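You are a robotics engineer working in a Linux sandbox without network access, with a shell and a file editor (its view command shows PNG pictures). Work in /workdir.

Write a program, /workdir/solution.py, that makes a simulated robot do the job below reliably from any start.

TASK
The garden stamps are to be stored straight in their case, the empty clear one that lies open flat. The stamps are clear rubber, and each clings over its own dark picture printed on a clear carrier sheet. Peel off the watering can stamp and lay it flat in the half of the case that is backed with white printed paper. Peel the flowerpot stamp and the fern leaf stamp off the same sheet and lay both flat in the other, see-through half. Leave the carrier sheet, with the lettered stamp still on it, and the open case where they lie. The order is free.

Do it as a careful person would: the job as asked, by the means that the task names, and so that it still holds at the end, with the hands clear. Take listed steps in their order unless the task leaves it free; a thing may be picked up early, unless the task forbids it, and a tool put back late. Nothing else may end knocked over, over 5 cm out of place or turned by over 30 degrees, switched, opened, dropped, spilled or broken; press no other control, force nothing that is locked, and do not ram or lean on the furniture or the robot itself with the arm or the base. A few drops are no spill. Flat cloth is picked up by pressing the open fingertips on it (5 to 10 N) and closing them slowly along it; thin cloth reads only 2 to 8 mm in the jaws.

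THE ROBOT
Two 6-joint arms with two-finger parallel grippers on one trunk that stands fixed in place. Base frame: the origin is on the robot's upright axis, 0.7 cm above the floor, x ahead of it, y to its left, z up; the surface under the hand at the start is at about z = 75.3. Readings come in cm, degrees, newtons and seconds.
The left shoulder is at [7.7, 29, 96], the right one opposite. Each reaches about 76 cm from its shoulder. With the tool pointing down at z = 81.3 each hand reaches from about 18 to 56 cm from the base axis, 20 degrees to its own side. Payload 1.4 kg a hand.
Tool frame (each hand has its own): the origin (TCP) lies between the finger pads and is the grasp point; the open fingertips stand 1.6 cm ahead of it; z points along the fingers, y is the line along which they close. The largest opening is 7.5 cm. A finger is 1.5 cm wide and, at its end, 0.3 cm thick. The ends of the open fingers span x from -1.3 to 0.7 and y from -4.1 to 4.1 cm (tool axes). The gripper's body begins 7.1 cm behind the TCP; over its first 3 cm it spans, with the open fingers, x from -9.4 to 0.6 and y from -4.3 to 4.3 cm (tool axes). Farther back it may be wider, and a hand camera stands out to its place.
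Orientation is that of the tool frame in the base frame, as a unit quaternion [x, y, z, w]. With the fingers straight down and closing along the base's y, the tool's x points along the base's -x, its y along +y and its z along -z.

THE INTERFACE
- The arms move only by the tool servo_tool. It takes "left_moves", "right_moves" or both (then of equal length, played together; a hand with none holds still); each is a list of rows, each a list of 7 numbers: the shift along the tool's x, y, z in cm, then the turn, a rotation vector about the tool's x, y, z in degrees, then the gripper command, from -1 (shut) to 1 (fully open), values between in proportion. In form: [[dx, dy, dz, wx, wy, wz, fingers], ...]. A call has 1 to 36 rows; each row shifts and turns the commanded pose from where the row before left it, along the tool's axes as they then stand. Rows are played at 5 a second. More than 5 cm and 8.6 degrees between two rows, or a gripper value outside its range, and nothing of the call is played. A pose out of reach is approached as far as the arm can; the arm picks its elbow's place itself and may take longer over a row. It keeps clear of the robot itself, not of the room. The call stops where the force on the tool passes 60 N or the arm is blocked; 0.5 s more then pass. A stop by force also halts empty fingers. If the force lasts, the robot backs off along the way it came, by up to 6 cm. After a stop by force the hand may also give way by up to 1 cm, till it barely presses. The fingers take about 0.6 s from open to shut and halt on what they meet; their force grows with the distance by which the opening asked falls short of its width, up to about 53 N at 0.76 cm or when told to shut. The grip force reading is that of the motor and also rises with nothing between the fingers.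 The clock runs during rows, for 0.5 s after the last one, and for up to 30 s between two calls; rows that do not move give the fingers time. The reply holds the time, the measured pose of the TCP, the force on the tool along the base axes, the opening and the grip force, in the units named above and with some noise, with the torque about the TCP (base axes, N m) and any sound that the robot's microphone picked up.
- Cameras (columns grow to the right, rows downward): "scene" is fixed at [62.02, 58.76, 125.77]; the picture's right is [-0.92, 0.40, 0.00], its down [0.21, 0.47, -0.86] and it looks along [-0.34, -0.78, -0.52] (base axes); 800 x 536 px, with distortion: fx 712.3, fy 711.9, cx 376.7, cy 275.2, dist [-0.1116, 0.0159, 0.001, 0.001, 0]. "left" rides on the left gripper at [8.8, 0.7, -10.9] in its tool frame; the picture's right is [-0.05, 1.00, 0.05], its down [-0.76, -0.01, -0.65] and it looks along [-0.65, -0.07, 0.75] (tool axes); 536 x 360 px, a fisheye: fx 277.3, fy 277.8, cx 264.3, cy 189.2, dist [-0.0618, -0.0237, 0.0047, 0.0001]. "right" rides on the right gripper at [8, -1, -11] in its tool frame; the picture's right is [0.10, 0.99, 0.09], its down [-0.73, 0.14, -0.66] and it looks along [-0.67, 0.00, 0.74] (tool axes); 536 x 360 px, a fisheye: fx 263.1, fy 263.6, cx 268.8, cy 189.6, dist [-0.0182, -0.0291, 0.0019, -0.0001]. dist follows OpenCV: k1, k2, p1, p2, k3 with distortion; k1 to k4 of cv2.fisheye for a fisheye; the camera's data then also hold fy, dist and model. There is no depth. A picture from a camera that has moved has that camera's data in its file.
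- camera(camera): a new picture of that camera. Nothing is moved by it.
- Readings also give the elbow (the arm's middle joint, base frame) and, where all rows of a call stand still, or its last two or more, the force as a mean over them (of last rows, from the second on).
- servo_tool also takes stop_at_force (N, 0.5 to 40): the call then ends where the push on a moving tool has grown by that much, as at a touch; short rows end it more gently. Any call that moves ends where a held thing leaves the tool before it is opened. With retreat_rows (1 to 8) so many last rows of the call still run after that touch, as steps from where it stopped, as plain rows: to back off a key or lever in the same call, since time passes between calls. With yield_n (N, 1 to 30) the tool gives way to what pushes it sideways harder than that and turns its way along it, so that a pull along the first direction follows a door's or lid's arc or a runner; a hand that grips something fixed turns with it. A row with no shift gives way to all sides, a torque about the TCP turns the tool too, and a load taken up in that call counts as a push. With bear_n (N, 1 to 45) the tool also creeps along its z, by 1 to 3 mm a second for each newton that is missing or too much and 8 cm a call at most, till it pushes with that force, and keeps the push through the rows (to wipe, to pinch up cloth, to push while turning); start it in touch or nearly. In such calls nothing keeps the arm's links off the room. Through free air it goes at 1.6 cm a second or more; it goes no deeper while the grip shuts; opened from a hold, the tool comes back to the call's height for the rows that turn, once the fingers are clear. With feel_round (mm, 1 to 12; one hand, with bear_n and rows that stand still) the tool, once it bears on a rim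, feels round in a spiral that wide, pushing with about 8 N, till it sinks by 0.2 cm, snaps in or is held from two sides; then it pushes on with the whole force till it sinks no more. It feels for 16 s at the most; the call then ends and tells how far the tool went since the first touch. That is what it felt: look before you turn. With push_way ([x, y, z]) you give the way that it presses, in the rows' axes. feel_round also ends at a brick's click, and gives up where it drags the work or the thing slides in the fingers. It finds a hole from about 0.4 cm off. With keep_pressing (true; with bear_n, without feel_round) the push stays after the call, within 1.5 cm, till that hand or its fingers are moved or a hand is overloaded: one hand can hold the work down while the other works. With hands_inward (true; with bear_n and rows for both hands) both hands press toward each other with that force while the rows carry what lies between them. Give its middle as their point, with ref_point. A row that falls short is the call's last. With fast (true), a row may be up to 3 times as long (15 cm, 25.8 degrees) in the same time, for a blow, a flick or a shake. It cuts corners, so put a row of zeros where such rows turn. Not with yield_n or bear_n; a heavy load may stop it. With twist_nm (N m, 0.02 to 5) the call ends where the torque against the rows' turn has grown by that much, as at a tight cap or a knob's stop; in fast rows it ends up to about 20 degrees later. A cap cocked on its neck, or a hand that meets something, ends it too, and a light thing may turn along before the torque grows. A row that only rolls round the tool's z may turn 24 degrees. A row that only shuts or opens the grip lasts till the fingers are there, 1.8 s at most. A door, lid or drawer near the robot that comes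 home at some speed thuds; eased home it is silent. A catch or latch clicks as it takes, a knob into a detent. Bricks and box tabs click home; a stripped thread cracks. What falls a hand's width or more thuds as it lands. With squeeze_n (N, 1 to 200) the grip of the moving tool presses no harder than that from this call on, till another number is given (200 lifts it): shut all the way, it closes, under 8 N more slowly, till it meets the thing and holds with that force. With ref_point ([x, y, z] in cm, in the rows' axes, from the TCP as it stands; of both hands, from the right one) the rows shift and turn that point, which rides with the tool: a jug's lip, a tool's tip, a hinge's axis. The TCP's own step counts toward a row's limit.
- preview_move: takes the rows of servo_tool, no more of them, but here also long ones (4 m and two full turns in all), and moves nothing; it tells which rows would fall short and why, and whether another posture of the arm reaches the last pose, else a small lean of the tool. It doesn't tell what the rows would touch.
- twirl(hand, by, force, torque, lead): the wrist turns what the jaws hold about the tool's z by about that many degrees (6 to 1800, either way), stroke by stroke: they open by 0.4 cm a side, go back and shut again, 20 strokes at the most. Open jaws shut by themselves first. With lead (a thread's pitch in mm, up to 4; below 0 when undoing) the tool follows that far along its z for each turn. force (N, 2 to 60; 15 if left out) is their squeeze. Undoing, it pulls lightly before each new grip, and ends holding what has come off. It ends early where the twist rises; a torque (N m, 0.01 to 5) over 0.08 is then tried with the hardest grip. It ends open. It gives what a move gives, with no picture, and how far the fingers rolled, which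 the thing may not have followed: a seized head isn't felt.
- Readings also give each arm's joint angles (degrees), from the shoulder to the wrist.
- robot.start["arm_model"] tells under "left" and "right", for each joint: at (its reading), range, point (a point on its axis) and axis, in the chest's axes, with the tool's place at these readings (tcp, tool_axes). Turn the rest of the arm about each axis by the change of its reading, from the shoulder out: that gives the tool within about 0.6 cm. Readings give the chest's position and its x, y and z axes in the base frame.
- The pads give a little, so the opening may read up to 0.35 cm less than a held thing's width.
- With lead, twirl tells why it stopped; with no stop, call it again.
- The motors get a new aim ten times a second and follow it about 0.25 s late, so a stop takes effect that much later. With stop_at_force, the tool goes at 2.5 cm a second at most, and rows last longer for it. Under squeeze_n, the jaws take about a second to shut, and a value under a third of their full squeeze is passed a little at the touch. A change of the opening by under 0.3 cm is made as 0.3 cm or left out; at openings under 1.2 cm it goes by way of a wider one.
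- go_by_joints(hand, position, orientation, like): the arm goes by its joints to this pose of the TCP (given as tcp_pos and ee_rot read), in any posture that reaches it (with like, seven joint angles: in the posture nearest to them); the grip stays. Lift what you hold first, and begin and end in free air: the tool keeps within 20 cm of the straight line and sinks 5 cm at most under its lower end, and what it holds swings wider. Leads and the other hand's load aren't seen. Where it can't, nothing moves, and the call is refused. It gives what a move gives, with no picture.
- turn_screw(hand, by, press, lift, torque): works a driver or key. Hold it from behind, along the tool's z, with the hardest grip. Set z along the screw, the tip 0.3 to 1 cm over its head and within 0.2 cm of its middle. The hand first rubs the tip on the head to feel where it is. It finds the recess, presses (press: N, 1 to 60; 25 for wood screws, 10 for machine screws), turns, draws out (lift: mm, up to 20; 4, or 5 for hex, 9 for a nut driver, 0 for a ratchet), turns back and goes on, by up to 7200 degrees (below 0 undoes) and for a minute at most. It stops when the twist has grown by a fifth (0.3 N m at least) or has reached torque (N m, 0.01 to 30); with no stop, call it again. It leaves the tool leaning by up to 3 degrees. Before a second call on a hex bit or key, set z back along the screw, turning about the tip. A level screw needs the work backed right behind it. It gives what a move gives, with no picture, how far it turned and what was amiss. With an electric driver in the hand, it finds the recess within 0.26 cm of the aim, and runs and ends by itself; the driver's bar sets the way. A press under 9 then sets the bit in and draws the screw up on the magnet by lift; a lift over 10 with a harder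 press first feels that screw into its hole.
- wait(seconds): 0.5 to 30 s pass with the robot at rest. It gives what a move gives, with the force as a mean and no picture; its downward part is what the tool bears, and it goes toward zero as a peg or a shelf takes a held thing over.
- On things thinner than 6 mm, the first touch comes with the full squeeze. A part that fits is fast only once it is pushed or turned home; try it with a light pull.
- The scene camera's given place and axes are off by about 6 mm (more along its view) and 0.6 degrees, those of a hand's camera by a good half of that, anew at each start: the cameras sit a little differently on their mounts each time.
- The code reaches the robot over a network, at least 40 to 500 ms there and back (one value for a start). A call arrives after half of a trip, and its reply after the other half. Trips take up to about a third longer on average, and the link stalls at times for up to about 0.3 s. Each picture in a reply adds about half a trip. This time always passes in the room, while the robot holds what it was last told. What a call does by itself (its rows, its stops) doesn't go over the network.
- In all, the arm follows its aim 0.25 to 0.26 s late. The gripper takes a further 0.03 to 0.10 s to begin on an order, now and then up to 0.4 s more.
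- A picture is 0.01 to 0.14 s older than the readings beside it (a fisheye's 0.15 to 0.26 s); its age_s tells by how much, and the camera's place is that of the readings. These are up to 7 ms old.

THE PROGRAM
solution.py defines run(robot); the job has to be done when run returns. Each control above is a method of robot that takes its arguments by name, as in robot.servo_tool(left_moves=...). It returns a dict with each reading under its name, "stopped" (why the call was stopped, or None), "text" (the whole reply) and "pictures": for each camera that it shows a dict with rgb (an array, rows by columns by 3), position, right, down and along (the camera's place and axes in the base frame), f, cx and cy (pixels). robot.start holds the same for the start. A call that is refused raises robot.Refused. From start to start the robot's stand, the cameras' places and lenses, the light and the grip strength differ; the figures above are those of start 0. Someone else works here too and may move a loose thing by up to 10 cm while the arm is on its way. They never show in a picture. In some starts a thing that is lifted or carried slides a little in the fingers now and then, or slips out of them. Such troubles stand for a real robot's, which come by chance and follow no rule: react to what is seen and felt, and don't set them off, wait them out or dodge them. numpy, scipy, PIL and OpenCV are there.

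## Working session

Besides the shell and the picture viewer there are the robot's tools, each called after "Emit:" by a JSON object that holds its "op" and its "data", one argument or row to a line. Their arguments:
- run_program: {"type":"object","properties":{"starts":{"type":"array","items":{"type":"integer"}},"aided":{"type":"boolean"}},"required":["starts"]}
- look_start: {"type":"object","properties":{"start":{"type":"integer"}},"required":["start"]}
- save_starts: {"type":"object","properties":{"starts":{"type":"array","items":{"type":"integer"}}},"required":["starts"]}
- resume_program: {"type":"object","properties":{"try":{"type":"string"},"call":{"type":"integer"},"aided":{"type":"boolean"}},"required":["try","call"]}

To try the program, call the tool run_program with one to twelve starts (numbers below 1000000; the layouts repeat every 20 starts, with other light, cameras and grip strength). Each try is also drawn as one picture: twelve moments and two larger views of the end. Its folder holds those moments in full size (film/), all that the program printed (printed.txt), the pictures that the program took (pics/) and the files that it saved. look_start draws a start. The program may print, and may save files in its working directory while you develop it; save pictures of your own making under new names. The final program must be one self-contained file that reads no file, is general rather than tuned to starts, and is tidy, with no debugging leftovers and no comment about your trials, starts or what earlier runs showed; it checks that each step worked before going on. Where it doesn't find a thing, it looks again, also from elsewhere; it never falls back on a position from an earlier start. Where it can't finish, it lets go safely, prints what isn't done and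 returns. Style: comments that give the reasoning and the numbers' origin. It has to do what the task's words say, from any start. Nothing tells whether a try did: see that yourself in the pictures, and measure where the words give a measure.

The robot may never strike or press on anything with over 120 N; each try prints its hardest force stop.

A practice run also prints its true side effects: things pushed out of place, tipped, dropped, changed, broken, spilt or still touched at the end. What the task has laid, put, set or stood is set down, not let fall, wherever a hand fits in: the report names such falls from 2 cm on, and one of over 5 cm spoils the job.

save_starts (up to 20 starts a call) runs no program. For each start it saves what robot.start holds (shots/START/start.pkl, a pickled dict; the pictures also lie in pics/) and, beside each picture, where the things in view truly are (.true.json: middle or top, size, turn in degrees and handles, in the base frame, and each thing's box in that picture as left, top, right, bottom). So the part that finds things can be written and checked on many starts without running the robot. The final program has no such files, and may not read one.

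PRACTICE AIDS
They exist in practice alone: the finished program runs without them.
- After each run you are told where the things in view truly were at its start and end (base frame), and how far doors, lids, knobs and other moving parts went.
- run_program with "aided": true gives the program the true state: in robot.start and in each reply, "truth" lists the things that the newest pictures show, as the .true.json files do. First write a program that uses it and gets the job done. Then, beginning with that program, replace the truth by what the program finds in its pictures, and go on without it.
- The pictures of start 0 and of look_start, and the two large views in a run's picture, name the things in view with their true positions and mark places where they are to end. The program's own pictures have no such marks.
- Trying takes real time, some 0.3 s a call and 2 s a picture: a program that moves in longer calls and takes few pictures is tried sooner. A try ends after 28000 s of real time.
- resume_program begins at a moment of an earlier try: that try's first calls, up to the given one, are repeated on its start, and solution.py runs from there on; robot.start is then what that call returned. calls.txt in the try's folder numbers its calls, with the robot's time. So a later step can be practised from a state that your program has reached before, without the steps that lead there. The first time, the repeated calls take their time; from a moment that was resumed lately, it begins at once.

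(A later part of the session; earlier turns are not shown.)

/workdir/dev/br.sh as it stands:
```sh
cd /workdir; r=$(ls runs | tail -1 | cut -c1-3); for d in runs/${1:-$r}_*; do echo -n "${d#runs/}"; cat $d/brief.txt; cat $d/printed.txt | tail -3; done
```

```bash
cd /workdir && cat dev/lg.py; for f in dev/t13.py dev/t14.py dev/t15.py; do echo "--- $f"; cat $f; done; ls runs; sh dev/br.sh 021
```

```text
import sys,glob,pickle,os; sys.path.insert(0,'/workdir/dev')
import geo
for _f in sorted(glob.glob('/workdir/src/*.py')): exec(open(_f).read())
def load(run):
    L=pickle.load(open(f'/workdir/runs/{run}/log.pkl','rb'))
    F=sorted((f for f in glob.glob(f'/workdir/runs/{run}/pics/*.png') if '/000_' not in f and 'scene' not in f),key=lambda f:int(os.path.basename(f).split('_')[0]))
    for e,f in zip(L,F): e['file']=f; e['run']=run
    return {e['n']:e for e in L if 'file' in e}
def view(e):
    v=View(geo.loadpic(e['file']))
    for b in gripper_blocks(e['width']): v.hide(b,e['mount'])
    return v
def mont(ims,cols,out='/workdir/dev/m.png'):
    ims=[np.uint8(np.clip(i,0,255)) for i in ims]; ims=[np.dstack([i]*3) if i.ndim==2 else i for i in ims]
    ims+=[0*ims[0]]*(-len(ims)%cols)
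    cv2.imwrite(out,np.vstack([np.hstack(ims[i:i+cols]) for i in range(0,len(ims),cols)]))
def show(items,cols=3,crop=np.s_[20:280,70:470],scale=1):
    ims=[]
    for r,n in items:
        a=cv2.imread(load(r)[n]['file'])[crop].astype('f4'); a=(a/np.percentile(a,99.5))**.7*255
        ims.append(cv2.resize(a,None,fx=scale,fy=scale,interpolation=cv2.INTER_CUBIC if scale>1 else cv2.INTER_AREA))
    mont(ims,cols)
NM = {'sheet': 'watering can stamp sheet', 'pot': 'flowerpot stamp', 'fern': 'fern stamp', 'can': 'watering can stamp', 'case': 'garden stamp case'}
--- dev/t13.py
import sys; _m=__name__; __name__='y'; exec(open('/workdir/dev/t12.py').read())
def detail(image,shown,fine,wide):
    return (blur(image*shown,fine)/(blur(shown,fine)+1e-4)-blur(image*shown,wide)/(blur(shown,wide)+1e-4))*shown
def maps(c):
    st=c['stamp']; v,cam=c['sight']; P=grid(9,9,CELL)+[*c['args'][0],0.1]
    top,warm,lines,shown=rubber_clues(v,cam,P); x,y=P[...,0],P[...,1]
    shown&=box(*np.moveaxis(apply(inv(c['sheet']),P),-1,0)[:2],*SHEET_HALF)>1.2
    for s,o in zip(OFF,STAMPS):
        if s!=c['s']: shown&=o.outline(*np.moveaxis(apply(inv(c['true'][s]),P),-1,0)[:2])>1
    tray=box(x,y-TRAY_Y,*TRAY_HALF); paper=shown&(tray<-0.7)
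    dark=shown&(tray>0)&(abs(box(x,y,*CASE_HALF))>0.6)&(box(x,y,CASE_HALF[0],1.9)>0)
    ridge=np.clip(detail(top,dark,1,3),-.03,.06)
    text=cv2.dilate(np.uint8(detail(top,paper,1,8)<-0.04),disc(7))>0
    blank=paper&~text
    cues={'line':(ridge,dark,.004),'warm':(detail(warm,paper,2,15),paper,.002),'dim':(-detail(top,blank,1.5,5),blank,.002)}
    tc=cam[:2,3]-P.mean(axis=(0,1))[:2]; out={k:[] for k in cues}
    for yaw in range(0,360,10):
        p=grid(4.8,4.8,CELL)@turn([0,0,yaw]); edge=st.outline(p[...,0],p[...,1])-RUBBER_MARGIN
        facing=np.dstack(np.gradient(edge,CELL))@tc/norm(tc); one=np.ones(edge.shape)
        rim=np.exp(-(edge/0.16)**2)
        T={'line':detail(rim*np.clip(.5+1.5*facing,0,1),one,.5,3),'warm':detail(1.*(edge<0),one,2,15),'dim':detail(rim+.7*(edge<0),one,1,5)}
        for k,(im,sh,g) in cues.items(): out[k].append(correlate(im,sh,T[k],edge<.8,g) if k!='line' else correlate(im,sh,T[k],abs(T[k])>.02,g))
    return P,{k:np.maximum(v,0) for k,v in out.items()}
for c in ccalls('01[89]'):
    P,M=maps(c); d=norm(P[...,:2]-c['true'][c['s']][:2,3],axis=2)
    M['sum']=(M['warm']+M['dim'])/2
    pos=d.min()<.2 and abs(c['true'][c['s']][0,3])<9
    print(c['run'][1:3]+c['run'][9:].rjust(3),c['n'],c['s'],' '.join(f"{k} {('%.2f'%m.max(0)[d<1.5].max())[1:] if pos else '-'}/{('%.2f'%m.max(0)[d>4].max())[1:]}" for k,m in M.items() if c['s']=='can' or k in('line','sum')))
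--- dev/t14.py
import sys; _m=__name__; __name__='y'; exec(open('/workdir/dev/t12.py').read())
def detail(image,shown,fine,wide):
    return (blur(image*shown,fine)/(blur(shown,fine)+1e-4)-blur(image*shown,wide)/(blur(shown,wide)+1e-4))*shown
def unrim(l):
    return np.maximum(l-np.maximum(*(cv2.morphologyEx(cv2.dilate(l,disc(5)),cv2.MORPH_OPEN,np.ones(s)) for s in ((71,1),(1,71)))),0)
def maps(c):
    st=c['stamp']; v,cam=c['sight']; P=grid(9,9,CELL)+[*c['args'][0],0.1]
    top,warm,lines,shown=rubber_clues(v,cam,P); x,y=P[...,0],P[...,1]
    shown&=box(*np.moveaxis(apply(inv(c['sheet']),P),-1,0)[:2],*SHEET_HALF)>1.2
    for s,o in zip(OFF,STAMPS):
        if s!=c['s']: shown&=o.outline(*np.moveaxis(apply(inv(c['true'][s]),P),-1,0)[:2])>1
    tray=box(x,y-TRAY_Y,*TRAY_HALF)
    dark=shown&(tray>0)&(abs(box(x,y,*CASE_HALF))>0.6)&(box(x,y,CASE_HALF[0],1.9)>0)
    L=blur(lines,1); L0=np.maximum(L-np.median(L[dark]),0)
    cues={'tophat':(L,dark,.008),'top-med':(L0,dark,.008),'unrim':(unrim(L),dark,.006),'top.012':(L,dark,.012),'clip':(np.minimum(L0,.06),dark,.008),
          'dog':(np.clip(detail(top,dark,1,3)-.01,0,.05),dark,.005)}
    tc=cam[:2,3]-P.mean(axis=(0,1))[:2]; out={k:[] for k in cues}
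    for yaw in range(0,360,10):
        p=grid(4.8,4.8,CELL)@turn([0,0,yaw]); edge=st.outline(p[...,0],p[...,1])-RUBBER_MARGIN
        facing=np.dstack(np.gradient(edge,CELL))@tc/norm(tc)
        T=np.exp(-(edge/0.16)**2)*np.clip(.5+1.5*facing,0,1)
        for k,(im,sh,g) in cues.items(): out[k].append(correlate(im,sh,T,edge<.8,g))
    return P,{k:np.max(v,0) for k,v in out.items()}
pos,neg={},{}
for c in ccalls('01[89]'):
    if c['s']=='can': continue
    P,M=maps(c); d=norm(P[...,:2]-c['true'][c['s']][:2,3],axis=2)
    for k,m in M.items():
        if d[90,90]<4: pos.setdefault(k,[]).append(m[d<1.5].max())
        neg.setdefault(k,[]).append(m[d>4.5].max())
for k in pos: print(k,np.sort(pos[k]).round(2)[:7],np.sort(neg[k]).round(2)[::-1][:7])
--- dev/t15.py
import sys; _m=__name__; __name__='y'; exec(open('/workdir/dev/t12.py').read())
ims=[]
_match=match_rubber
def match_rubber(stamp,camera,places,lines,haze,yaws):
    global IM; IM=[(lines[0]*lines[1]*5000)[60:140,40:160],((haze[0]*150+50)*haze[1])[60:140,40:160]]
    return _match(stamp,camera,places,lines,haze,yaws)
seen=set()
for c in calls('01[89]'):
    if c['kind']!='S' or c['args'][0]==0: continue
    r=rel(c); key=(c['run'],round(r[1]*2))
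    if key in seen or abs(r[0])>9: continue
    seen.add(key); s,p=search_round_sheet(c['stamp'],*sights(c),*c['args'])
    print(c['run'],c['n'],r[:2].round(1),'%.2f'%s,p[:2,3].round(1),round(yaw_of(p))); ims.append(cv2.resize(np.vstack(IM).astype('f4'),None,fx=2,fy=2))
mont(ims,4)
002_start8
003_start8
004_start11
004_start15
004_start19
004_start25
004_start28
004_start5
005_start8
006_start8
007_start8
008_start8
009_start2
009_start8
010_start5
010_start8
011_start5
011_start8
012_start17
012_start4
012_start9
013_start17
013_start4
013_start9
014_start0
014_start7
014_start8
015_start0
015_start7
015_start8
016_start7
016_start8
016_start9
017_start2
017_start7
017_start8
017_start9
018_start13
018_start16
018_start17
018_start5
019_start1
019_start17
019_start2
019_start3
019_start5
019_start6
020_start17
020_start5
020_start6
021_start17
021_start2
021_start3
021_start5
021_start6
021_start17
0 fern: cal0.06 | r42 n12 x0.09 w5.52@25 s4 w3.41@36 bare z3.3-5.3 C@68 0.80(3.3,-8.4,-0) DONE sh-0.4,-0.1,0.1 
68 pot: | r28 n12 x-0.00 w3.02@93 s3 bare z4.2-5.5 C@128 0.77(-2.7,-7.5,-0) DONE sh-0.4,-0.1,0.1 
128 can: cal0.09 | l30 n12 x0.00 w3.31@154 s3 bare z2.5-7.0 C@189 0.74(-1.5,8.0,-0) DONE sh-0.3,-0.1,0.1 
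END t0 z0.1-0.4 t0 z0.1-0.4 t0 z0.1-0.4 case -0.2,1.2,0.0 
 021_start2
0 fern: cal0.15 cal0.18 cal0.14 | r44 n11 x0.03 w5.51@29 s5 w3.29@39 bare z4.0-6.0 C@75 0.76(3.0,-7.8,-0) DONE sh0.0,0.0,0.0 
75 pot: | r32 n12 x0.04 w3.0@100 s2 bare z3.4-4.7 C@134 0.78(-2.9,-7.8,-6) DONE sh0.0,0.0,0.0 
134 can: cal0.08 | l28 n12 x-0.09 w3.29@160 s3 bare z2.0-6.8 C@193 0.59(-0.9,7.9,-0) DONE sh0.1,0.0,0.0 
END t0 z0.1-0.4 t0 z0.1-0.4 t0 z0.1-0.4 case -0.6,-0.2,0.0 
 021_start3
0 fern: cal0.07 | r14 n39 x0.11 w5.52@52 s8 w3.38@65 COVERED z0.0-0.3 S@84 0.69(2.0,-4.4,-0) | r14 n11 x-0.08 w5.52@104 s7 w3.34@116 bare z3.4-5.4 C@147 0.76(3.2,-8.2,-0) DONE sh-0.1,0.1,0.0 
147 pot: | r14 n11 x0.08 w3.01@171 s3 bare z3.5-4.8 C@203 0.76(-2.8,-8.1,-6) DONE sh-0.1,-0.3,0.0 
203 can: cal0.05 | l14 n11 x-0.02 w3.34@228 s3 bare z4.7-6.6 C@262 0.71(-1.5,7.5,-0) DONE sh0.0,0.0,0.0 
END t0 z0.0-0.3 t0 z0.0-0.3 t0 z0.0-0.3 case 0.0,0.0,0.0 
 021_start5
0 fern: cal0.05 | r14 n11 x-0.04 w5.5@24 s6 w3.33@35 bare z3.7-5.7 C@63 0.82(4.2,-7.5,-0) DONE sh0.4,1.4,0.1 
63 pot: | r14 n11 x-0.17 w3.01@87 s3 bare z3.6-4.9 C@118 0.78(-2.1,-7.9,-0) DONE sh0.5,0.8,0.1 
118 can: cal0.04 | l14 n12 x0.03 w3.33@144 s2 bare z3.4-5.3 C@179 0.46(-1.9,7.9,-0) C@181 0.49(-3.4,7.8,84) S@183 0.28(-7.5,2.0,30) case0.55 C@185 0.17(12.5,8.1,-90) C@187 0.45(-1.8,8.0,-0) C@189 0.49(-4.2,7.7,84) 
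END t0 z0.1-0.4 t0 z0.1-0.4 t0 z0.1-0.4 case 0.0,-0.1,0.0 
 Not done: the watering can stamp, because it has left its print and is nowhere to be seen.
021_start6
0 fern: cal0.06 | r28 n32 x0.01 w5.52@45 s5 w3.4@56 bare z3.5-5.4 C@88 0.78(2.8,-7.5,-0) DONE sh0.0,0.0,0.0 
88 pot: | r16 n10 x-0.09 w3.01@111 s5 COVERED z0.0-0.3 S@135 0.92(-1.4,-5.6,30) | r18 n11 x0.14 w3.02@156 s2 bare z4.2-5.7 C@190 0.73(-3.4,-7.7,-0) DONE sh-0.1,0.4,0.0 
190 can: cal0.14 cal0.20 cal0.20 | l32 n11 x0.23 w3.29@220 s3 bare z3.4-7.3 C@257 0.63(-1.1,8.6,-18) DONE sh-0.1,0.6,0.0 
END t0 z0.0-0.3 t0 z0.0-0.3 t0 z0.0-0.3 case -0.1,0.0,0.0 
 
```

Emit:
{"op": "run_program", "data": {
  "starts": [20,21,24,27,29,30,32,34,35,38,45,48],
  "aided": true
}}

```text
start 20: the program ran to its end; ended at 307 s after 189 calls; force stops 0; side effects: none; picture: runs/022_start20/film.png
truly, at the start (base frame, cm): watering can stamp middle [56.4, 7.4, 75.7], turned 3.0 degrees; garden stamp case cover tray top [38.6, 8.5, 75.6], turned -87.0 degrees; flowerpot stamp middle [55.0, -3.5, 75.7], turned 3.0 degrees; garden stamp case base tray top [39.3, -6.4, 75.6], turned -87.0 degrees; fern stamp middle [59.1, -1.8, 75.7], turned 3.0 degrees; garden stamp case lid middle [38.6, 9.1, 75.6], turned to 90.0 degrees (shut 0.0, open 90.0); garden stamp case sleeve middle [38.6, 8.7, 75.4], turned to -0.0 degrees (shut 0.0, open 5.0); garden stamp case middle [39.3, -6.5, 75.7], turned -87.0 degrees; garden stamp case spine middle [38.9, 1.1, 75.4], turned to 90.0 degrees (shut 0.0, open 90.0); thank-you stamp middle [56.9, 3.0, 75.7], turned 3.0 degrees; watering can stamp sheet middle [56.9, 2.4, 75.5], turned 3.0 degrees; cardstock sheet middle [60.8, 27.6, 75.4], its own corners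 [[51.8, 34.1, 75.4], [51.7, 21.4, 75.4], [69.8, 21.2, 75.4], [69.9, 33.9, 75.4]], 100% lying open; cardstock sheet middle [60.6, 43.1, 75.4], its own corners [[51.1, 48.8, 75.4], [52.1, 36.1, 75.4], [70.1, 37.5, 75.4], [69.1, 50.2, 75.4]], 100% lying open; desk mat middle [74.2, 3.2, 75.4], turned -87.0 degrees; tea stamp case spine middle [75.8, -22.8, 76.7], turned to -0.0 degrees (shut 0.0, open 90.0)
truly, at the end (base frame, cm): watering can stamp middle [37.5, 9.7, 75.8], turned 1.0 degrees; garden stamp case cover tray top [38.4, 9.4, 75.6], turned -88.0 degrees; flowerpot stamp middle [36.8, -6.0, 75.8], turned 3.0 degrees; garden stamp case base tray top [39.0, -5.5, 75.6], turned -88.0 degrees; fern stamp middle [41.9, -5.4, 75.8], turned 1.0 degrees; garden stamp case lid middle [38.4, 10.0, 75.6], turned to 90.0 degrees (shut 0.0, open 90.0); garden stamp case sleeve middle [38.4, 9.6, 75.4], turned to -0.0 degrees (shut 0.0, open 5.0); garden stamp case middle [39.1, -5.6, 75.7], turned -88.0 degrees; garden stamp case spine middle [38.7, 2.0, 75.4], turned to 90.0 degrees (shut 0.0, open 90.0); cardstock sheet middle [60.8, 27.6, 75.4], its own corners [[51.8, 34.1, 75.4], [51.7, 21.4, 75.4], [69.8, 21.2, 75.4], [69.9, 33.9, 75.4]], 100% lying open; cardstock sheet middle [60.6, 43.1, 75.4], its own corners [[51.1, 48.8, 75.4], [52.1, 36.1, 75.4], [70.1, 37.5, 75.4], [69.1, 50.2, 75.4]], 100% lying open; thank-you stamp middle [56.8, 2.8, 75.7], turned 3.0 degrees; watering can stamp sheet middle [56.9, 2.2, 75.6], turned 3.0 degrees
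truly, parts that move: garden stamp case lid turns from 0 (shut) to 90 (open) degrees: 90 at the start, 90 to 90 on the way, 90 at the end; garden stamp case sleeve turns from 0 (shut) to 5 (open) degrees: -0 at the start, -0 to -0 on the way, -0 at the end; garden stamp case spine turns from 0 (shut) to 90 (open) degrees: 90 at the start, 90 to 90 on the way, 90 at the end; tea stamp case spine turns from 0 (shut) to 90 (open) degrees: -0 at the start, -0 to -0 on the way, -0 at the end; tea stamp case sleeve turns from 0 (shut) to 5 (open) degrees: -0 at the start, -0 to -0 on the way, -0 at the end; butterfly stamp case spine turns from 0 (shut) to 90 (open) degrees: 0 at the start, 0 to 0 on the way, 0 at the end

start 21: the program ran to its end; ended at 359 s after 204 calls; force stops 0; side effects: none; picture: runs/022_start21/film.png
truly, at the start (base frame, cm): watering can stamp middle [50.0, 9.0, 77.0], turned -6.0 degrees; garden stamp case cover tray top [32.6, 12.6, 76.9], turned -96.0 degrees; flowerpot stamp middle [47.1, -1.6, 77.0], turned -6.0 degrees; garden stamp case base tray top [31.1, -2.2, 76.9], turned -96.0 degrees; fern stamp middle [51.4, -0.5, 77.0], turned -6.0 degrees; garden stamp case middle [31.1, -2.4, 77.0], turned -96.0 degrees; garden stamp case spine middle [31.8, 5.2, 76.7], turned to 90.0 degrees (shut 0.0, open 90.0); garden stamp case sleeve middle [32.6, 12.7, 76.7], turned to -0.0 degrees (shut 0.0, open 5.0); garden stamp case lid middle [32.6, 13.2, 76.9], turned to 90.0 degrees (shut 0.0, open 90.0); watering can stamp sheet middle [49.8, 4.0, 76.8], turned -6.0 degrees; thank-you stamp middle [49.9, 4.6, 77.0], turned -6.0 degrees; cardstock sheet middle [59.2, 43.8, 76.7], its own corners [[50.5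, 50.7, 76.7], [49.8, 38.0, 76.7], [67.8, 36.9, 76.7], [68.6, 49.6, 76.7]], 100% lying open
truly, at the end (base frame, cm): watering can stamp middle [31.0, 11.2, 77.1], turned -7.0 degrees; garden stamp case cover tray top [32.2, 11.1, 76.9], turned -96.0 degrees; flowerpot stamp middle [28.4, -4.2, 77.1], turned -5.0 degrees; garden stamp case base tray top [30.7, -3.7, 76.9], turned -96.0 degrees; fern stamp middle [34.7, -3.5, 77.1], turned -5.0 degrees; garden stamp case lid middle [32.3, 11.7, 76.9], turned to 90.0 degrees (shut 0.0, open 90.0); garden stamp case sleeve middle [32.2, 11.2, 76.7], turned to -0.0 degrees (shut 0.0, open 5.0); garden stamp case middle [30.7, -3.9, 77.0], turned -96.0 degrees; garden stamp case spine middle [31.5, 3.7, 76.7], turned to 90.0 degrees (shut 0.0, open 90.0); cardstock sheet middle [57.2, 28.4, 76.7], its own corners [[49.2, 36.0, 76.7], [47.3, 23.5, 76.7], [65.2, 20.8, 76.7], [67.1, 33.4, 76.7]], 100% lying open; grid paper pad middle [55.2, -43.8, 77.0], turned -96.0 degrees; thank-you stamp middle [50.3, 5.7, 77.0], turned -7.0 degrees; watering can stamp sheet middle [50.3, 5.1, 76.9], turned -7.0 degrees; cardstock sheet middle [59.2, 43.8, 76.7], its own corners [[50.5, 50.7, 76.7], [49.8, 38.0, 76.7], [67.8, 36.9, 76.7], [68.6, 49.6, 76.7]], 100% lying open; tea stamp case sleeve middle [64.4, -30.2, 78.7], turned to -0.0 degrees (shut 0.0, open 5.0); tea stamp case lid middle [64.3, -30.7, 78.5], turned to -0.0 degrees (shut 0.0, open 90.0)
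truly, parts that move: garden stamp case spine turns from 0 (shut) to 90 (open) degrees: 90 at the start, 90 to 90 on the way, 90 at the end; garden stamp case sleeve turns from 0 (shut) to 5 (open) degrees: -0 at the start, -0 to -0 on the way, -0 at the end; garden stamp case lid turns from 0 (shut) to 90 (open) degrees: 90 at the start, 90 to 90 on the way, 90 at the end; tea stamp case sleeve turns from 0 (shut) to 5 (open) degrees: -0 at the start, -0 to -0 on the way, -0 at the end; tea stamp case lid turns from 0 (shut) to 90 (open) degrees: -0 at the start, -0 to -0 on the way, -0 at the end; tea stamp case spine turns from 0 (shut) to 90 (open) degrees: -0 at the start, -0 to -0 on the way, -0 at the end

start 24: the program ran to its end; ended at 969 s after 595 calls; force stops 0; side effects: none; picture: runs/022_start24/film.png
truly, at the start (base frame, cm): watering can stamp middle [60.1, 10.0, 77.3], turned 6.0 degrees; garden stamp case cover tray top [42.2, 10.0, 77.2], turned -84.0 degrees; flowerpot stamp middle [59.3, -1.0, 77.3], turned 6.0 degrees; garden stamp case base tray top [43.8, -4.8, 77.2], turned -84.0 degrees; fern stamp middle [63.4, 0.9, 77.3], turned 6.0 degrees; garden stamp case lid middle [42.2, 10.6, 77.2], turned to 90.0 degrees (shut 0.0, open 90.0); garden stamp case middle [43.8, -4.9, 77.3], turned -84.0 degrees; garden stamp case sleeve middle [42.2, 10.2, 77.0], turned to -0.0 degrees (shut 0.0, open 5.0); garden stamp case spine middle [43.0, 2.7, 77.1], turned to 90.0 degrees (shut 0.0, open 90.0); thank-you stamp middle [60.8, 5.6, 77.3], turned 6.0 degrees; watering can stamp sheet middle [60.9, 5.0, 77.2], turned 6.0 degrees; cardstock sheet middle [63.2, 30.4, 77.0], its own corners [[53.9, 36.3, 77.0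], [54.5, 23.6, 77.0], [72.6, 24.6, 77.0], [71.9, 37.2, 77.0]], 100% lying open; cardstock sheet middle [62.1, 45.9, 77.0], its own corners [[52.2, 50.9, 77.0], [54.0, 38.3, 77.0], [71.9, 40.9, 77.0], [70.2, 53.4, 77.0]], 100% lying open
truly, at the end (base frame, cm): watering can stamp middle [38.0, 9.0, 77.4], turned -1.0 degrees; garden stamp case cover tray top [39.1, 8.2, 77.3], turned -89.0 degrees; flowerpot stamp middle [36.4, -6.9, 77.4], turned 0.0 degrees; garden stamp case base tray top [39.3, -6.6, 77.2], turned -89.0 degrees; fern stamp middle [59.8, -0.8, 77.3], turned 6.0 degrees; garden stamp case lid middle [39.1, 8.9, 77.2], turned to 90.0 degrees (shut 0.0, open 90.0); garden stamp case sleeve middle [39.1, 8.4, 77.0], turned to -0.0 degrees (shut 0.0, open 5.0); garden stamp case middle [39.3, -6.8, 77.3], turned -89.0 degrees; garden stamp case spine middle [39.2, 0.9, 77.1], turned to 90.0 degrees (shut 0.0, open 90.0); cardstock sheet middle [63.2, 30.4, 77.0], its own corners [[53.9, 36.3, 77.0], [54.5, 23.6, 77.0], [72.6, 24.6, 77.0], [71.9, 37.2, 77.0]], 100% lying open; thank-you stamp middle [57.2, 3.9, 77.4], turned 6.0 degrees; watering can stamp sheet middle [57.3, 3.3, 77.2], turned 6.0 degrees; cardstock sheet middle [62.1, 45.9, 77.0], its own corners [[52.2, 50.9, 77.0], [54.0, 38.3, 77.0], [71.9, 40.9, 77.0], [70.2, 53.4, 77.0]], 100% lying open
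truly, parts that move: garden stamp case lid turns from 0 (shut) to 90 (open) degrees: 90 at the start, 90 to 90 on the way, 90 at the end; garden stamp case sleeve turns from 0 (shut) to 5 (open) degrees: -0 at the start, -0 to -0 on the way, -0 at the end; garden stamp case spine turns from 0 (shut) to 90 (open) degrees: 90 at the start, 90 to 90 on the way, 90 at the end; tea stamp case spine turns from 0 (shut) to 90 (open) degrees: -0 at the start, -0 to -0 on the way, -0 at the end; tea stamp case sleeve turns from 0 (shut) to 5 (open) degrees: -0 at the start, -0 to -0 on the way, -0 at the end; tea stamp case lid turns from 0 (shut) to 90 (open) degrees: -0 at the start, -0 to -0 on the way, -0 at the end
Not done: the fern leaf stamp, because it has left its print and is nowhere to be seen.

start 27: the program ran to its end; ended at 368 s after 185 calls; force stops 0; side effects: none; picture: runs/022_start27/film.png
truly, at the start (base frame, cm): watering can stamp middle [50.1, -3.1, 77.3], turned 0.0 degrees; garden stamp case cover tray top [32.4, -1.3, 77.2], turned -90.0 degrees; flowerpot stamp middle [48.3, -13.9, 77.3], turned 0.0 degrees; garden stamp case base tray top [32.5, -16.2, 77.2], turned -90.0 degrees; fern stamp middle [52.5, -12.5, 77.3], turned 0.0 degrees; garden stamp case lid middle [32.4, -0.7, 77.2], turned to 90.0 degrees (shut 0.0, open 90.0); garden stamp case sleeve middle [32.4, -1.2, 77.0], turned to -0.0 degrees (shut 0.0, open 5.0); garden stamp case spine middle [32.5, -8.7, 77.1], turned to 90.0 degrees (shut 0.0, open 90.0); garden stamp case middle [32.5, -16.3, 77.3], turned -90.0 degrees; thank-you stamp middle [50.5, -7.5, 77.3], turned 0.0 degrees; watering can stamp sheet middle [50.5, -8.1, 77.2],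 turned 0.0 degrees; cardstock sheet middle [55.3, 16.9, 77.0], its own corners [[46.6, 23.7, 77.0], [46.0, 11.0, 77.0], [64.1, 10.2, 77.0], [64.7, 22.8, 77.0]], 100% lying open; cardstock sheet middle [55.7, 32.4, 77.0], its own corners [[46.4, 38.4, 77.0], [46.9, 25.7, 77.0], [65.0, 26.5, 77.0], [64.5, 39.1, 77.0]], 100% lying open; desk mat middle [67.8, -8.0, 77.0], turned -90.0 degrees; tea stamp case spine middle [68.4, -34.0, 78.3], turned to -0.0 degrees (shut 0.0, open 90.0)
truly, at the end (base frame, cm): watering can stamp middle [32.3, -1.7, 77.4], turned 4.0 degrees; garden stamp case cover tray top [32.4, -1.4, 77.2], turned -90.0 degrees; flowerpot stamp middle [30.4, -16.6, 77.4], turned -1.0 degrees; garden stamp case base tray top [32.5, -16.3, 77.2], turned -90.0 degrees; fern stamp middle [36.1, -16.7, 77.4], turned 0.0 degrees; garden stamp case middle [32.5, -16.5, 77.3], turned -90.0 degrees; garden stamp case spine middle [32.5, -8.8, 77.1], turned to 90.0 degrees (shut 0.0, open 90.0); cardstock sheet middle [55.7, 32.4, 77.0], its own corners [[46.4, 38.4, 77.0], [46.9, 25.7, 77.0], [65.0, 26.5, 77.0], [64.5, 39.1, 77.0]], 100% lying open; garden stamp case sleeve middle [32.4, -1.3, 77.0], turned to -0.0 degrees (shut 0.0, open 5.0); garden stamp case lid middle [32.4, -0.8, 77.2], turned to 90.0 degrees (shut 0.0, open 90.0); cardstock sheet middle [55.3, 16.9, 77.0], its own corners [[46.6, 23.7, 77.0], [46.0, 11.0, 77.0], [64.1, 10.2, 77.0], [64.7, 22.8, 77.0]], 100% lying open; watering can stamp sheet middle [50.5, -8.1, 77.2], turned 0.0 degrees; thank-you stamp middle [50.5, -7.5, 77.3], turned 0.0 degrees; tea stamp case spine middle [68.4, -34.0, 78.3], turned to -0.0 degrees (shut 0.0, open 90.0); tea stamp case sleeve middle [68.4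, -40.7, 79.0], turned to -0.0 degrees (shut 0.0, open 5.0); tea stamp case lid middle [68.4, -41.2, 78.8], turned to -0.0 degrees (shut 0.0, open 90.0)
truly, parts that move: garden stamp case lid turns from 0 (shut) to 90 (open) degrees: 90 at the start, 90 to 90 on the way, 90 at the end; garden stamp case sleeve turns from 0 (shut) to 5 (open) degrees: -0 at the start, -0 to -0 on the way, -0 at the end; garden stamp case spine turns from 0 (shut) to 90 (open) degrees: 90 at the start, 90 to 90 on the way, 90 at the end; tea stamp case spine turns from 0 (shut) to 90 (open) degrees: -0 at the start, -0 to -0 on the way, -0 at the end; tea stamp case sleeve turns from 0 (shut) to 5 (open) degrees: -0 at the start, -0 to -0 on the way, -0 at the end; tea stamp case lid turns from 0 (shut) to 90 (open) degrees: -0 at the start, -0 to -0 on the way, -0 at the end

start 29: the program ran to its end; ended at 317 s after 192 calls; force stops 0; side effects: none; picture: runs/022_start29/film.png
truly, at the start (base frame, cm): watering can stamp middle [58.7, 12.7, 75.6], turned 4.0 degrees; garden stamp case cover tray top [40.9, 13.4, 75.5], turned -86.0 degrees; flowerpot stamp middle [57.6, 1.8, 75.6], turned 4.0 degrees; garden stamp case base tray top [42.0, -1.5, 75.5], turned -86.0 degrees; fern stamp middle [61.7, 3.5, 75.6], turned 4.0 degrees; garden stamp case lid middle [40.9, 14.0, 75.5], turned to 90.0 degrees (shut 0.0, open 90.0); garden stamp case sleeve middle [40.9, 13.5, 75.3], turned to -0.0 degrees (shut 0.0, open 5.0); garden stamp case middle [42.0, -1.6, 75.6], turned -86.0 degrees; garden stamp case spine middle [41.4, 6.0, 75.3], turned to 90.0 degrees (shut 0.0, open 90.0); cardstock sheet middle [62.5, 33.1, 75.2], its own corners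 [[53.4, 39.2, 75.2], [53.6, 26.5, 75.2], [71.7, 26.9, 75.2], [71.5, 39.6, 75.2]], 100% lying open; thank-you stamp middle [59.3, 8.4, 75.6], turned 4.0 degrees; watering can stamp sheet middle [59.4, 7.8, 75.4], turned 4.0 degrees; cardstock sheet middle [61.9, 48.6, 75.2], its own corners [[52.3, 53.9, 75.2], [53.6, 41.3, 75.2], [71.6, 43.2, 75.2], [70.3, 55.8, 75.2]], 100% lying open
truly, at the end (base frame, cm): watering can stamp middle [39.8, 13.4, 75.7], turned 4.0 degrees; garden stamp case cover tray top [40.8, 13.5, 75.5], turned -86.0 degrees; flowerpot stamp middle [39.0, -1.4, 75.7], turned 6.0 degrees; garden stamp case base tray top [41.8, -1.4, 75.5], turned -86.0 degrees; fern stamp middle [44.8, -0.9, 75.7], turned 6.0 degrees; garden stamp case lid middle [40.7, 14.1, 75.5], turned to 90.0 degrees (shut 0.0, open 90.0); garden stamp case sleeve middle [40.8, 13.6, 75.3], turned to -0.0 degrees (shut 0.0, open 5.0); garden stamp case spine middle [41.3, 6.1, 75.3], turned to 90.0 degrees (shut 0.0, open 90.0); garden stamp case middle [41.8, -1.5, 75.6], turned -86.0 degrees; cardstock sheet middle [62.5, 33.1, 75.2], its own corners [[53.4, 39.2, 75.2], [53.6, 26.5, 75.2], [71.7, 26.9, 75.2], [71.5, 39.6, 75.2]], 100% lying open; thank-you stamp middle [58.6, 9.1, 75.6], turned 3.0 degrees; watering can stamp sheet middle [58.6, 8.5, 75.4], turned 3.0 degrees; cardstock sheet middle [61.9, 48.6, 75.2], its own corners [[52.3, 53.9, 75.2], [53.6, 41.3, 75.2], [71.6, 43.2, 75.2], [70.3, 55.8, 75.2]], 100% lying open
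truly, parts that move: garden stamp case lid turns from 0 (shut) to 90 (open) degrees: 90 at the start, 90 to 90 on the way, 90 at the end; garden stamp case sleeve turns from 0 (shut) to 5 (open) degrees: -0 at the start, -0 to -0 on the way, -0 at the end; garden stamp case spine turns from 0 (shut) to 90 (open) degrees: 90 at the start, 90 to 90 on the way, 90 at the end; tea stamp case spine turns from 0 (shut) to 90 (open) degrees: -0 at the start, -0 to -0 on the way, -0 at the end; tea stamp case sleeve turns from 0 (shut) to 5 (open) degrees: -0 at the start, -0 to -0 on the way, -0 at the end; tea stamp case lid turns from 0 (shut) to 90 (open) degrees: -0 at the start, -0 to -0 on the way, -0 at the end; butterfly stamp case spine turns from 0 (shut) to 90 (open) degrees: 0 at the start, 0 to 0 on the way, 0 at the end

start 30: the program ran to its end; ended at 331 s after 196 calls; force stops 0; side effects: none; picture: runs/022_start30/film.png
truly, at the start (base frame, cm): watering can stamp middle [56.2, 11.3, 77.3], turned 5.0 degrees; garden stamp case cover tray top [38.3, 11.7, 77.2], turned -85.0 degrees; flowerpot stamp middle [55.2, 0.4, 77.3], turned 5.0 degrees; garden stamp case base tray top [39.6, -3.2, 77.2], turned -85.0 degrees; fern stamp middle [59.3, 2.2, 77.3], turned 5.0 degrees; garden stamp case middle [39.6, -3.3, 77.3], turned -85.0 degrees; garden stamp case spine middle [39.0, 4.3, 77.0], turned to 90.0 degrees (shut 0.0, open 90.0); garden stamp case sleeve middle [38.3, 11.8, 76.9], turned to -0.0 degrees (shut 0.0, open 5.0); garden stamp case lid middle [38.3, 12.3, 77.2], turned to 90.0 degrees (shut 0.0, open 90.0); cardstock sheet middle [58.9, 47.2, 76.9], its own corners [[49.1, 52.4, 76.9], [50.7, 39.8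, 76.9], [68.6, 42.0, 76.9], [67.1, 54.6, 76.9]], 100% lying open; watering can stamp sheet middle [56.9, 6.4, 77.1], turned 5.0 degrees; thank-you stamp middle [56.8, 7.0, 77.3], turned 5.0 degrees; cardstock sheet middle [59.7, 31.7, 76.9], its own corners [[50.5, 37.7, 76.9], [50.9, 25.0, 76.9], [69.0, 25.6, 76.9], [68.5, 38.3, 76.9]], 100% lying open
truly, at the end (base frame, cm): watering can stamp middle [36.6, 11.4, 77.3], turned 2.0 degrees; garden stamp case cover tray top [38.4, 10.4, 77.2], turned -85.0 degrees; flowerpot stamp middle [37.2, -5.0, 77.3], turned 1.0 degrees; garden stamp case base tray top [39.6, -4.4, 77.2], turned -85.0 degrees; fern stamp middle [43.0, -2.8, 77.3], turned 2.0 degrees; garden stamp case lid middle [38.3, 11.0, 77.2], turned to 90.0 degrees (shut 0.0, open 90.0); garden stamp case sleeve middle [38.4, 10.6, 76.9], turned to -0.0 degrees (shut 0.0, open 5.0); garden stamp case middle [39.7, -4.6, 77.3], turned -85.0 degrees; garden stamp case spine middle [39.0, 3.0, 77.0], turned to 90.0 degrees (shut 0.0, open 90.0); cardstock sheet middle [59.7, 31.7, 76.9], its own corners [[50.5, 37.7, 76.9], [50.9, 25.0, 76.9], [69.0, 25.6, 76.9], [68.5, 38.3, 76.9]], 100% lying open; thank-you stamp middle [56.8, 7.1, 77.3], turned 5.0 degrees; watering can stamp sheet middle [56.9, 6.5, 77.1], turned 5.0 degrees; cardstock sheet middle [58.9, 47.2, 76.9], its own corners [[49.1, 52.4, 76.9], [50.7, 39.8, 76.9], [68.6, 42.0, 76.9], [67.1, 54.6, 76.9]], 100% lying open
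truly, parts that move: garden stamp case spine turns from 0 (shut) to 90 (open) degrees: 90 at the start, 90 to 90 on the way, 90 at the end; garden stamp case sleeve turns from 0 (shut) to 5 (open) degrees: -0 at the start, -0 to -0 on the way, -0 at the end; garden stamp case lid turns from 0 (shut) to 90 (open) degrees: 90 at the start, 90 to 90 on the way, 90 at the end; tea stamp case spine turns from 0 (shut) to 90 (open) degrees: -0 at the start, -0 to -0 on the way, -0 at the end; tea stamp case sleeve turns from 0 (shut) to 5 (open) degrees: -0 at the start, -0 to -0 on the way, -0 at the end

start 32: the program ran to its end; ended at 312 s after 179 calls; force stops 0; side effects: none; picture: runs/022_start32/film.png
truly, at the start (base frame, cm): watering can stamp middle [55.6, 0.9, 76.2], turned 4.0 degrees; garden stamp case cover tray top [37.7, 1.5, 76.1], turned -86.0 degrees; flowerpot stamp middle [54.4, -10.0, 76.2], turned 4.0 degrees; garden stamp case base tray top [38.8, -13.3, 76.1], turned -86.0 degrees; fern stamp middle [58.6, -8.3, 76.2], turned 4.0 degrees; garden stamp case lid middle [37.7, 2.1, 76.1], turned to 90.0 degrees (shut 0.0, open 90.0); garden stamp case sleeve middle [37.7, 1.7, 75.9], turned to -0.0 degrees (shut 0.0, open 5.0); garden stamp case middle [38.8, -13.5, 76.2], turned -86.0 degrees; garden stamp case spine middle [38.3, -5.9, 75.9], turned to 90.0 degrees (shut 0.0, open 90.0); thank-you stamp middle [56.2, -3.5, 76.2], turned 4.0 degrees; watering can stamp sheet middle [56.2, -4.0, 76.0], turned 4.0 degrees; cardstock sheet middle [59.4, 21.2, 75.9], its own corners [[50.2, 27.4, 75.9], [50.4, 14.7, 75.9], [68.5, 15.1, 75.9], [68.3, 27.8, 75.9]], 100% lying open; cardstock sheet middle [58.7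, 36.7, 75.9], its own corners [[49.1, 42.1, 75.9], [50.4, 29.5, 75.9], [68.4, 31.4, 75.9], [67.0, 44.0, 75.9]], 100% lying open
truly, at the end (base frame, cm): watering can stamp middle [37.8, 2.0, 76.3], turned 3.0 degrees; garden stamp case cover tray top [37.8, 1.6, 76.1], turned -86.0 degrees; flowerpot stamp middle [36.7, -13.7, 76.3], turned 3.0 degrees; garden stamp case base tray top [38.8, -13.3, 76.1], turned -86.0 degrees; fern stamp middle [42.1, -13.2, 76.3], turned 0.0 degrees; garden stamp case middle [38.8, -13.4, 76.2], turned -86.0 degrees; garden stamp case spine middle [38.3, -5.8, 75.9], turned to 90.0 degrees (shut 0.0, open 90.0); garden stamp case lid middle [37.8, 2.2, 76.1], turned to 90.0 degrees (shut 0.0, open 90.0); garden stamp case sleeve middle [37.8, 1.7, 75.9], turned to -0.0 degrees (shut 0.0, open 5.0); cardstock sheet middle [58.7, 36.7, 75.9], its own corners [[49.1, 42.1, 75.9], [50.4, 29.5, 75.9], [68.4, 31.4, 75.9], [67.0, 44.0, 75.9]], 100% lying open; cardstock sheet middle [59.4, 21.2, 75.9], its own corners [[50.2, 27.4, 75.9], [50.4, 14.7, 75.9], [68.5, 15.1, 75.9], [68.3, 27.8, 75.9]], 100% lying open; watering can stamp sheet middle [56.0, -3.8, 76.1], turned 4.0 degrees; thank-you stamp middle [56.0, -3.2, 76.2], turned 4.0 degrees
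truly, parts that move: garden stamp case lid turns from 0 (shut) to 90 (open) degrees: 90 at the start, 90 to 90 on the way, 90 at the end; garden stamp case sleeve turns from 0 (shut) to 5 (open) degrees: -0 at the start, -0 to -0 on the way, -0 at the end; garden stamp case spine turns from 0 (shut) to 90 (open) degrees: 90 at the start, 90 to 90 on the way, 90 at the end; tea stamp case spine turns from 0 (shut) to 90 (open) degrees: -0 at the start, -0 to -0 on the way, -0 at the end; tea stamp case sleeve turns from 0 (shut) to 5 (open) degrees: -0 at the start, -0 to -0 on the way, -0 at the end; butterfly stamp case spine turns from 0 (shut) to 90 (open) degrees: 0 at the start, 0 to 0 on the way, 0 at the end

start 34: the program ran to its end; ended at 324 s after 188 calls; force stops 0; side effects: none; picture: runs/022_start34/film.png
truly, at the start (base frame, cm): watering can stamp middle [53.8, 4.9, 75.4], turned 2.0 degrees; garden stamp case cover tray top [36.1, 6.1, 75.4], turned -88.0 degrees; flowerpot stamp middle [52.4, -6.0, 75.4], turned 2.0 degrees; garden stamp case base tray top [36.7, -8.8, 75.4], turned -88.0 degrees; fern stamp middle [56.5, -4.4, 75.4], turned 2.0 degrees; garden stamp case middle [36.7, -8.9, 75.4], turned -88.0 degrees; garden stamp case spine middle [36.4, -1.3, 75.2], turned to 90.0 degrees (shut 0.0, open 90.0); garden stamp case sleeve middle [36.1, 6.2, 75.1], turned to -0.0 degrees (shut 0.0, open 5.0); garden stamp case lid middle [36.0, 6.7, 75.3], turned to 90.0 degrees (shut 0.0, open 90.0); cardstock sheet middle [58.2, 40.6, 75.1], its own corners [[48.7, 46.3, 75.1], [49.7, 33.6, 75.1], [67.7, 34.9, 75.1], [66.8, 47.6, 75.1]], 100% lying open; watering can stamp sheet middle [54.3, -0.1, 75.3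], turned 2.0 degrees; thank-you stamp middle [54.3, 0.5, 75.4], turned 2.0 degrees; cardstock sheet middle [58.3, 25.1, 75.1], its own corners [[49.4, 31.6, 75.1], [49.2, 18.9, 75.1], [67.3, 18.6, 75.1], [67.5, 31.3, 75.1]], 100% lying open
truly, at the end (base frame, cm): watering can stamp middle [34.9, 6.0, 75.5], turned 1.0 degrees; garden stamp case cover tray top [35.8, 6.1, 75.4], turned -88.0 degrees; flowerpot stamp middle [34.4, -9.1, 75.5], turned 3.0 degrees; garden stamp case base tray top [36.3, -8.8, 75.4], turned -88.0 degrees; fern stamp middle [39.3, -9.0, 75.5], turned 1.0 degrees; garden stamp case middle [36.3, -9.0, 75.4], turned -88.0 degrees; garden stamp case lid middle [35.8, 6.7, 75.3], turned to 90.0 degrees (shut 0.0, open 90.0); garden stamp case sleeve middle [35.8, 6.2, 75.1], turned to -0.0 degrees (shut 0.0, open 5.0); garden stamp case spine middle [36.0, -1.3, 75.2], turned to 90.0 degrees (shut 0.0, open 90.0); cardstock sheet middle [58.3, 25.1, 75.1], its own corners [[49.4, 31.6, 75.1], [49.2, 18.9, 75.1], [67.3, 18.6, 75.1], [67.5, 31.3, 75.1]], 100% lying open; cardstock sheet middle [58.2, 40.6, 75.1], its own corners [[48.7, 46.3, 75.1], [49.7, 33.6, 75.1], [67.7, 34.9, 75.1], [66.8, 47.6, 75.1]], 100% lying open; thank-you stamp middle [54.2, 0.5, 75.5], turned 2.0 degrees; watering can stamp sheet middle [54.2, -0.1, 75.3], turned 2.0 degrees; grid paper pad middle [66.2, -46.7, 75.5], turned -88.0 degrees
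truly, parts that move: garden stamp case spine turns from 0 (shut) to 90 (open) degrees: 90 at the start, 90 to 90 on the way, 90 at the end; garden stamp case sleeve turns from 0 (shut) to 5 (open) degrees: -0 at the start, -0 to -0 on the way, -0 at the end; garden stamp case lid turns from 0 (shut) to 90 (open) degrees: 90 at the start, 90 to 90 on the way, 90 at the end; tea stamp case spine turns from 0 (shut) to 90 (open) degrees: -0 at the start, -0 to -0 on the way, -0 at the end

start 35: the program ran to its end; ended at 311 s after 201 calls; force stops 0; side effects: none; picture: runs/022_start35/film.png
truly, at the start (base frame, cm): watering can stamp middle [46.1, -0.2, 76.3], turned 4.0 degrees; garden stamp case cover tray top [28.2, 0.4, 76.2], turned -86.0 degrees; flowerpot stamp middle [45.0, -11.1, 76.3], turned 4.0 degrees; garden stamp case base tray top [29.4, -14.5, 76.2], turned -86.0 degrees; fern stamp middle [49.1, -9.3, 76.3], turned 4.0 degrees; garden stamp case lid middle [28.2, 1.0, 76.2], turned to 90.0 degrees (shut 0.0, open 90.0); garden stamp case sleeve middle [28.2, 0.5, 76.0], turned to -0.0 degrees (shut 0.0, open 5.0); garden stamp case middle [29.4, -14.6, 76.3], turned -86.0 degrees; garden stamp case spine middle [28.8, -7.0, 76.1], turned to 90.0 degrees (shut 0.0, open 90.0); cardstock sheet middle [49.8, 20.2, 76.0], its own corners [[40.6, 26.3, 76.0], [40.9, 13.6, 76.0], [59.0, 14.0, 76.0], [58.7, 26.7, 76.0]], 100% lying open; thank-you stamp middle [46.7, -4.5, 76.3], turned 4.0 degrees; watering can stamp sheet middle [46.7, -5.1, 76.2], turned 4.0 degrees; cardstock sheet middle [49.1, 35.7, 76.0], its own corners [[39.4, 41.0, 76.0], [40.8, 28.3, 76.0], [58.8, 30.4, 76.0], [57.4, 43.0, 76.0]], 100%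 lying open; desk mat middle [64.0, -3.8, 76.0], turned -86.0 degrees; tea stamp case spine middle [66.5, -29.7, 77.3], turned to -0.0 degrees (shut 0.0, open 90.0); butterfly stamp case spine middle [71.2, 25.9, 86.2], turned to 0.0 degrees (shut 0.0, open 90.0)
truly, at the end (base frame, cm): watering can stamp middle [43.3, 2.0, 76.3], turned 1.0 degrees; garden stamp case cover tray top [28.2, 0.3, 76.3], turned -86.0 degrees; flowerpot stamp middle [27.1, -15.2, 76.4], turned 4.0 degrees; garden stamp case base tray top [29.3, -14.6, 76.2], turned -86.0 degrees; fern stamp middle [32.9, -14.5, 76.4], turned 5.0 degrees; garden stamp case middle [29.3, -14.7, 76.3], turned -86.0 degrees; garden stamp case spine middle [28.7, -7.1, 76.1], turned to 90.0 degrees (shut 0.0, open 90.0); cardstock sheet middle [49.1, 35.7, 76.0], its own corners [[39.4, 41.0, 76.0], [40.8, 28.3, 76.0], [58.8, 30.4, 76.0], [57.4, 43.0, 76.0]], 100% lying open; cardstock sheet middle [49.8, 20.2, 76.0], its own corners [[40.6, 26.3, 76.0], [40.9, 13.6, 76.0], [59.0, 14.0, 76.0], [58.7, 26.7, 76.0]], 100% lying open; garden stamp case lid middle [28.1, 0.9, 76.2], turned to 90.0 degrees (shut 0.0, open 90.0); garden stamp case sleeve middle [28.2, 0.4, 76.0], turned to -0.0 degrees (shut 0.0, open 5.0); watering can stamp sheet middle [46.9, -4.1, 76.2], turned 3.0 degrees; thank-you stamp middle [46.9, -3.5, 76.4], turned 3.0 degrees; tea stamp case spine middle [66.5, -29.7, 77.3], turned to -0.0 degrees (shut 0.0, open 90.0); tea stamp case sleeve middle [67.0, -36.4, 78.0], turned to -0.0 degrees (shut 0.0, open 5.0); tea stamp case lid middle [67.0, -36.9, 77.8], turned to -0.0 degrees (shut 0.0, open 90.0)
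truly, parts that move: garden stamp case lid turns from 0 (shut) to 90 (open) degrees: 90 at the start, 90 to 90 on the way, 90 at the end; garden stamp case sleeve turns from 0 (shut) to 5 (open) degrees: -0 at the start, -0 to -0 on the way, -0 at the end; garden stamp case spine turns from 0 (shut) to 90 (open) degrees: 90 at the start, 90 to 90 on the way, 90 at the end; tea stamp case spine turns from 0 (shut) to 90 (open) degrees: -0 at the start, -0 to -0 on the way, -0 at the end; butterfly stamp case spine turns from 0 (shut) to 90 (open) degrees: 0 at the start, 0 to 0 on the way, 0 at the end; leaf stamp case spine turns from 0 (shut) to 90 (open) degrees: 0 at the start, 0 to 0 on the way, 0 at the end; snowflake stamp case spine turns from 0 (shut) to 90 (open) degrees: 0 at the start, 0 to 0 on the way, 0 at the end; tea stamp case sleeve turns from 0 (shut) to 5 (open) degrees: -0 at the start, -0 to -0 on the way, -0 at the end

start 38: the program ran to its end; ended at 757 s after 507 calls; force stops 0; side effects: none; picture: runs/022_start38/film.png
truly, at the start (base frame, cm): watering can stamp middle [48.4, 2.5, 77.1], turned 6.0 degrees; garden stamp case cover tray top [30.6, 2.7, 77.1], turned -84.0 degrees; flowerpot stamp middle [47.6, -8.4, 77.1], turned 6.0 degrees; garden stamp case base tray top [32.0, -12.2, 77.1], turned -84.0 degrees; fern stamp middle [51.6, -6.6, 77.1], turned 6.0 degrees; garden stamp case middle [32.1, -12.3, 77.1], turned -84.0 degrees; cardstock sheet middle [50.6, 38.4, 76.8], its own corners [[40.8, 43.5, 76.8], [42.5, 30.9, 76.8], [60.4, 33.3, 76.8], [58.7, 45.9, 76.8]], 100% lying open; garden stamp case spine middle [31.3, -4.7, 76.9], turned to 90.0 degrees (shut 0.0, open 90.0); garden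 stamp case sleeve middle [30.5, 2.8, 76.8], turned to -0.0 degrees (shut 0.0, open 5.0); garden stamp case lid middle [30.5, 3.3, 77.0], turned to 90.0 degrees (shut 0.0, open 90.0); watering can stamp sheet middle [49.2, -2.4, 77.0], turned 6.0 degrees; thank-you stamp middle [49.1, -1.8, 77.1], turned 6.0 degrees; cardstock sheet middle [51.6, 23.0, 76.8], its own corners [[42.3, 28.9, 76.8], [42.9, 16.2, 76.8], [61.0, 17.0, 76.8], [60.4, 29.7, 76.8]], 100% lying open; tea label middle [66.7, 47.3, 76.8], turned -78.0 degrees; months label middle [69.3, 47.8, 76.8], turned -78.0 degrees; label liner middle [69.3, 47.8, 76.8], turned -78.0 degrees
truly, at the end (base frame, cm): watering can stamp middle [29.9, 2.8, 77.2], turned 4.0 degrees; garden stamp case cover tray top [30.6, 2.6, 77.1], turned -84.0 degrees; flowerpot stamp middle [29.8, -12.9, 77.2], turned 7.0 degrees; garden stamp case base tray top [32.0, -12.2, 77.1], turned -84.0 degrees; fern stamp middle [52.9, -2.6, 77.2], turned 1.0 degrees; garden stamp case middle [32.1, -12.3, 77.1], turned -84.0 degrees; cardstock sheet middle [51.8, 26.0, 76.8], its own corners [[42.1, 31.4, 76.8], [43.4, 18.7, 76.8], [61.4, 20.6, 76.8], [60.1, 33.2, 76.8]], 100% lying open; cardstock sheet middle [50.6, 38.9, 76.8], its own corners [[41.0, 44.3, 76.8], [42.3, 31.7, 76.8], [60.3, 33.5, 76.8], [59.0, 46.2, 76.8]], 100% lying open; garden stamp case spine middle [31.3, -4.7, 76.9], turned to 90.0 degrees (shut 0.0, open 90.0); garden stamp case lid middle [30.5, 3.3, 77.0], turned to 90.0 degrees (shut 0.0, open 90.0); garden stamp case sleeve middle [30.5, 2.8, 76.8], turned to -0.0 degrees (shut 0.0, open 5.0); thank-you stamp middle [50.7, 2.4, 77.2], turned 1.0 degrees; watering can stamp sheet middle [50.8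, 1.8, 77.0], turned 1.0 degrees; tea stamp case spine middle [69.5, -26.5, 78.1], turned to -0.0 degrees (shut 0.0, open 90.0); grid paper pad middle [63.8, -48.2, 77.2], turned -84.0 degrees; tea stamp case sleeve middle [70.1, -33.2, 78.8], turned to -0.0 degrees (shut 0.0, open 5.0)
truly, parts that move: garden stamp case spine turns from 0 (shut) to 90 (open) degrees: 90 at the start, 90 to 90 on the way, 90 at the end; garden stamp case sleeve turns from 0 (shut) to 5 (open) degrees: -0 at the start, -0 to -0 on the way, -0 at the end; garden stamp case lid turns from 0 (shut) to 90 (open) degrees: 90 at the start, 90 to 90 on the way, 90 at the end; tea stamp case spine turns from 0 (shut) to 90 (open) degrees: -0 at the start, -0 to -0 on the way, -0 at the end; leaf stamp case spine turns from 0 (shut) to 90 (open) degrees: 0 at the start, 0 to 0 on the way, 0 at the end; butterfly stamp case spine turns from 0 (shut) to 90 (open) degrees: 0 at the start, 0 to 0 on the way, 0 at the end; tea stamp case sleeve turns from 0 (shut) to 5 (open) degrees: -0 at the start, -0 to -0 on the way, -0 at the end; tea stamp case lid turns from 0 (shut) to 90 (open) degrees: -0 at the start, -0 to -0 on the way, -0 at the end
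Not done: the fern leaf stamp, because it does not stay in the fingers.

start 45: the program ran to its end; ended at 375 s after 230 calls; force stops 0; side effects: none; picture: runs/022_start45/film.png
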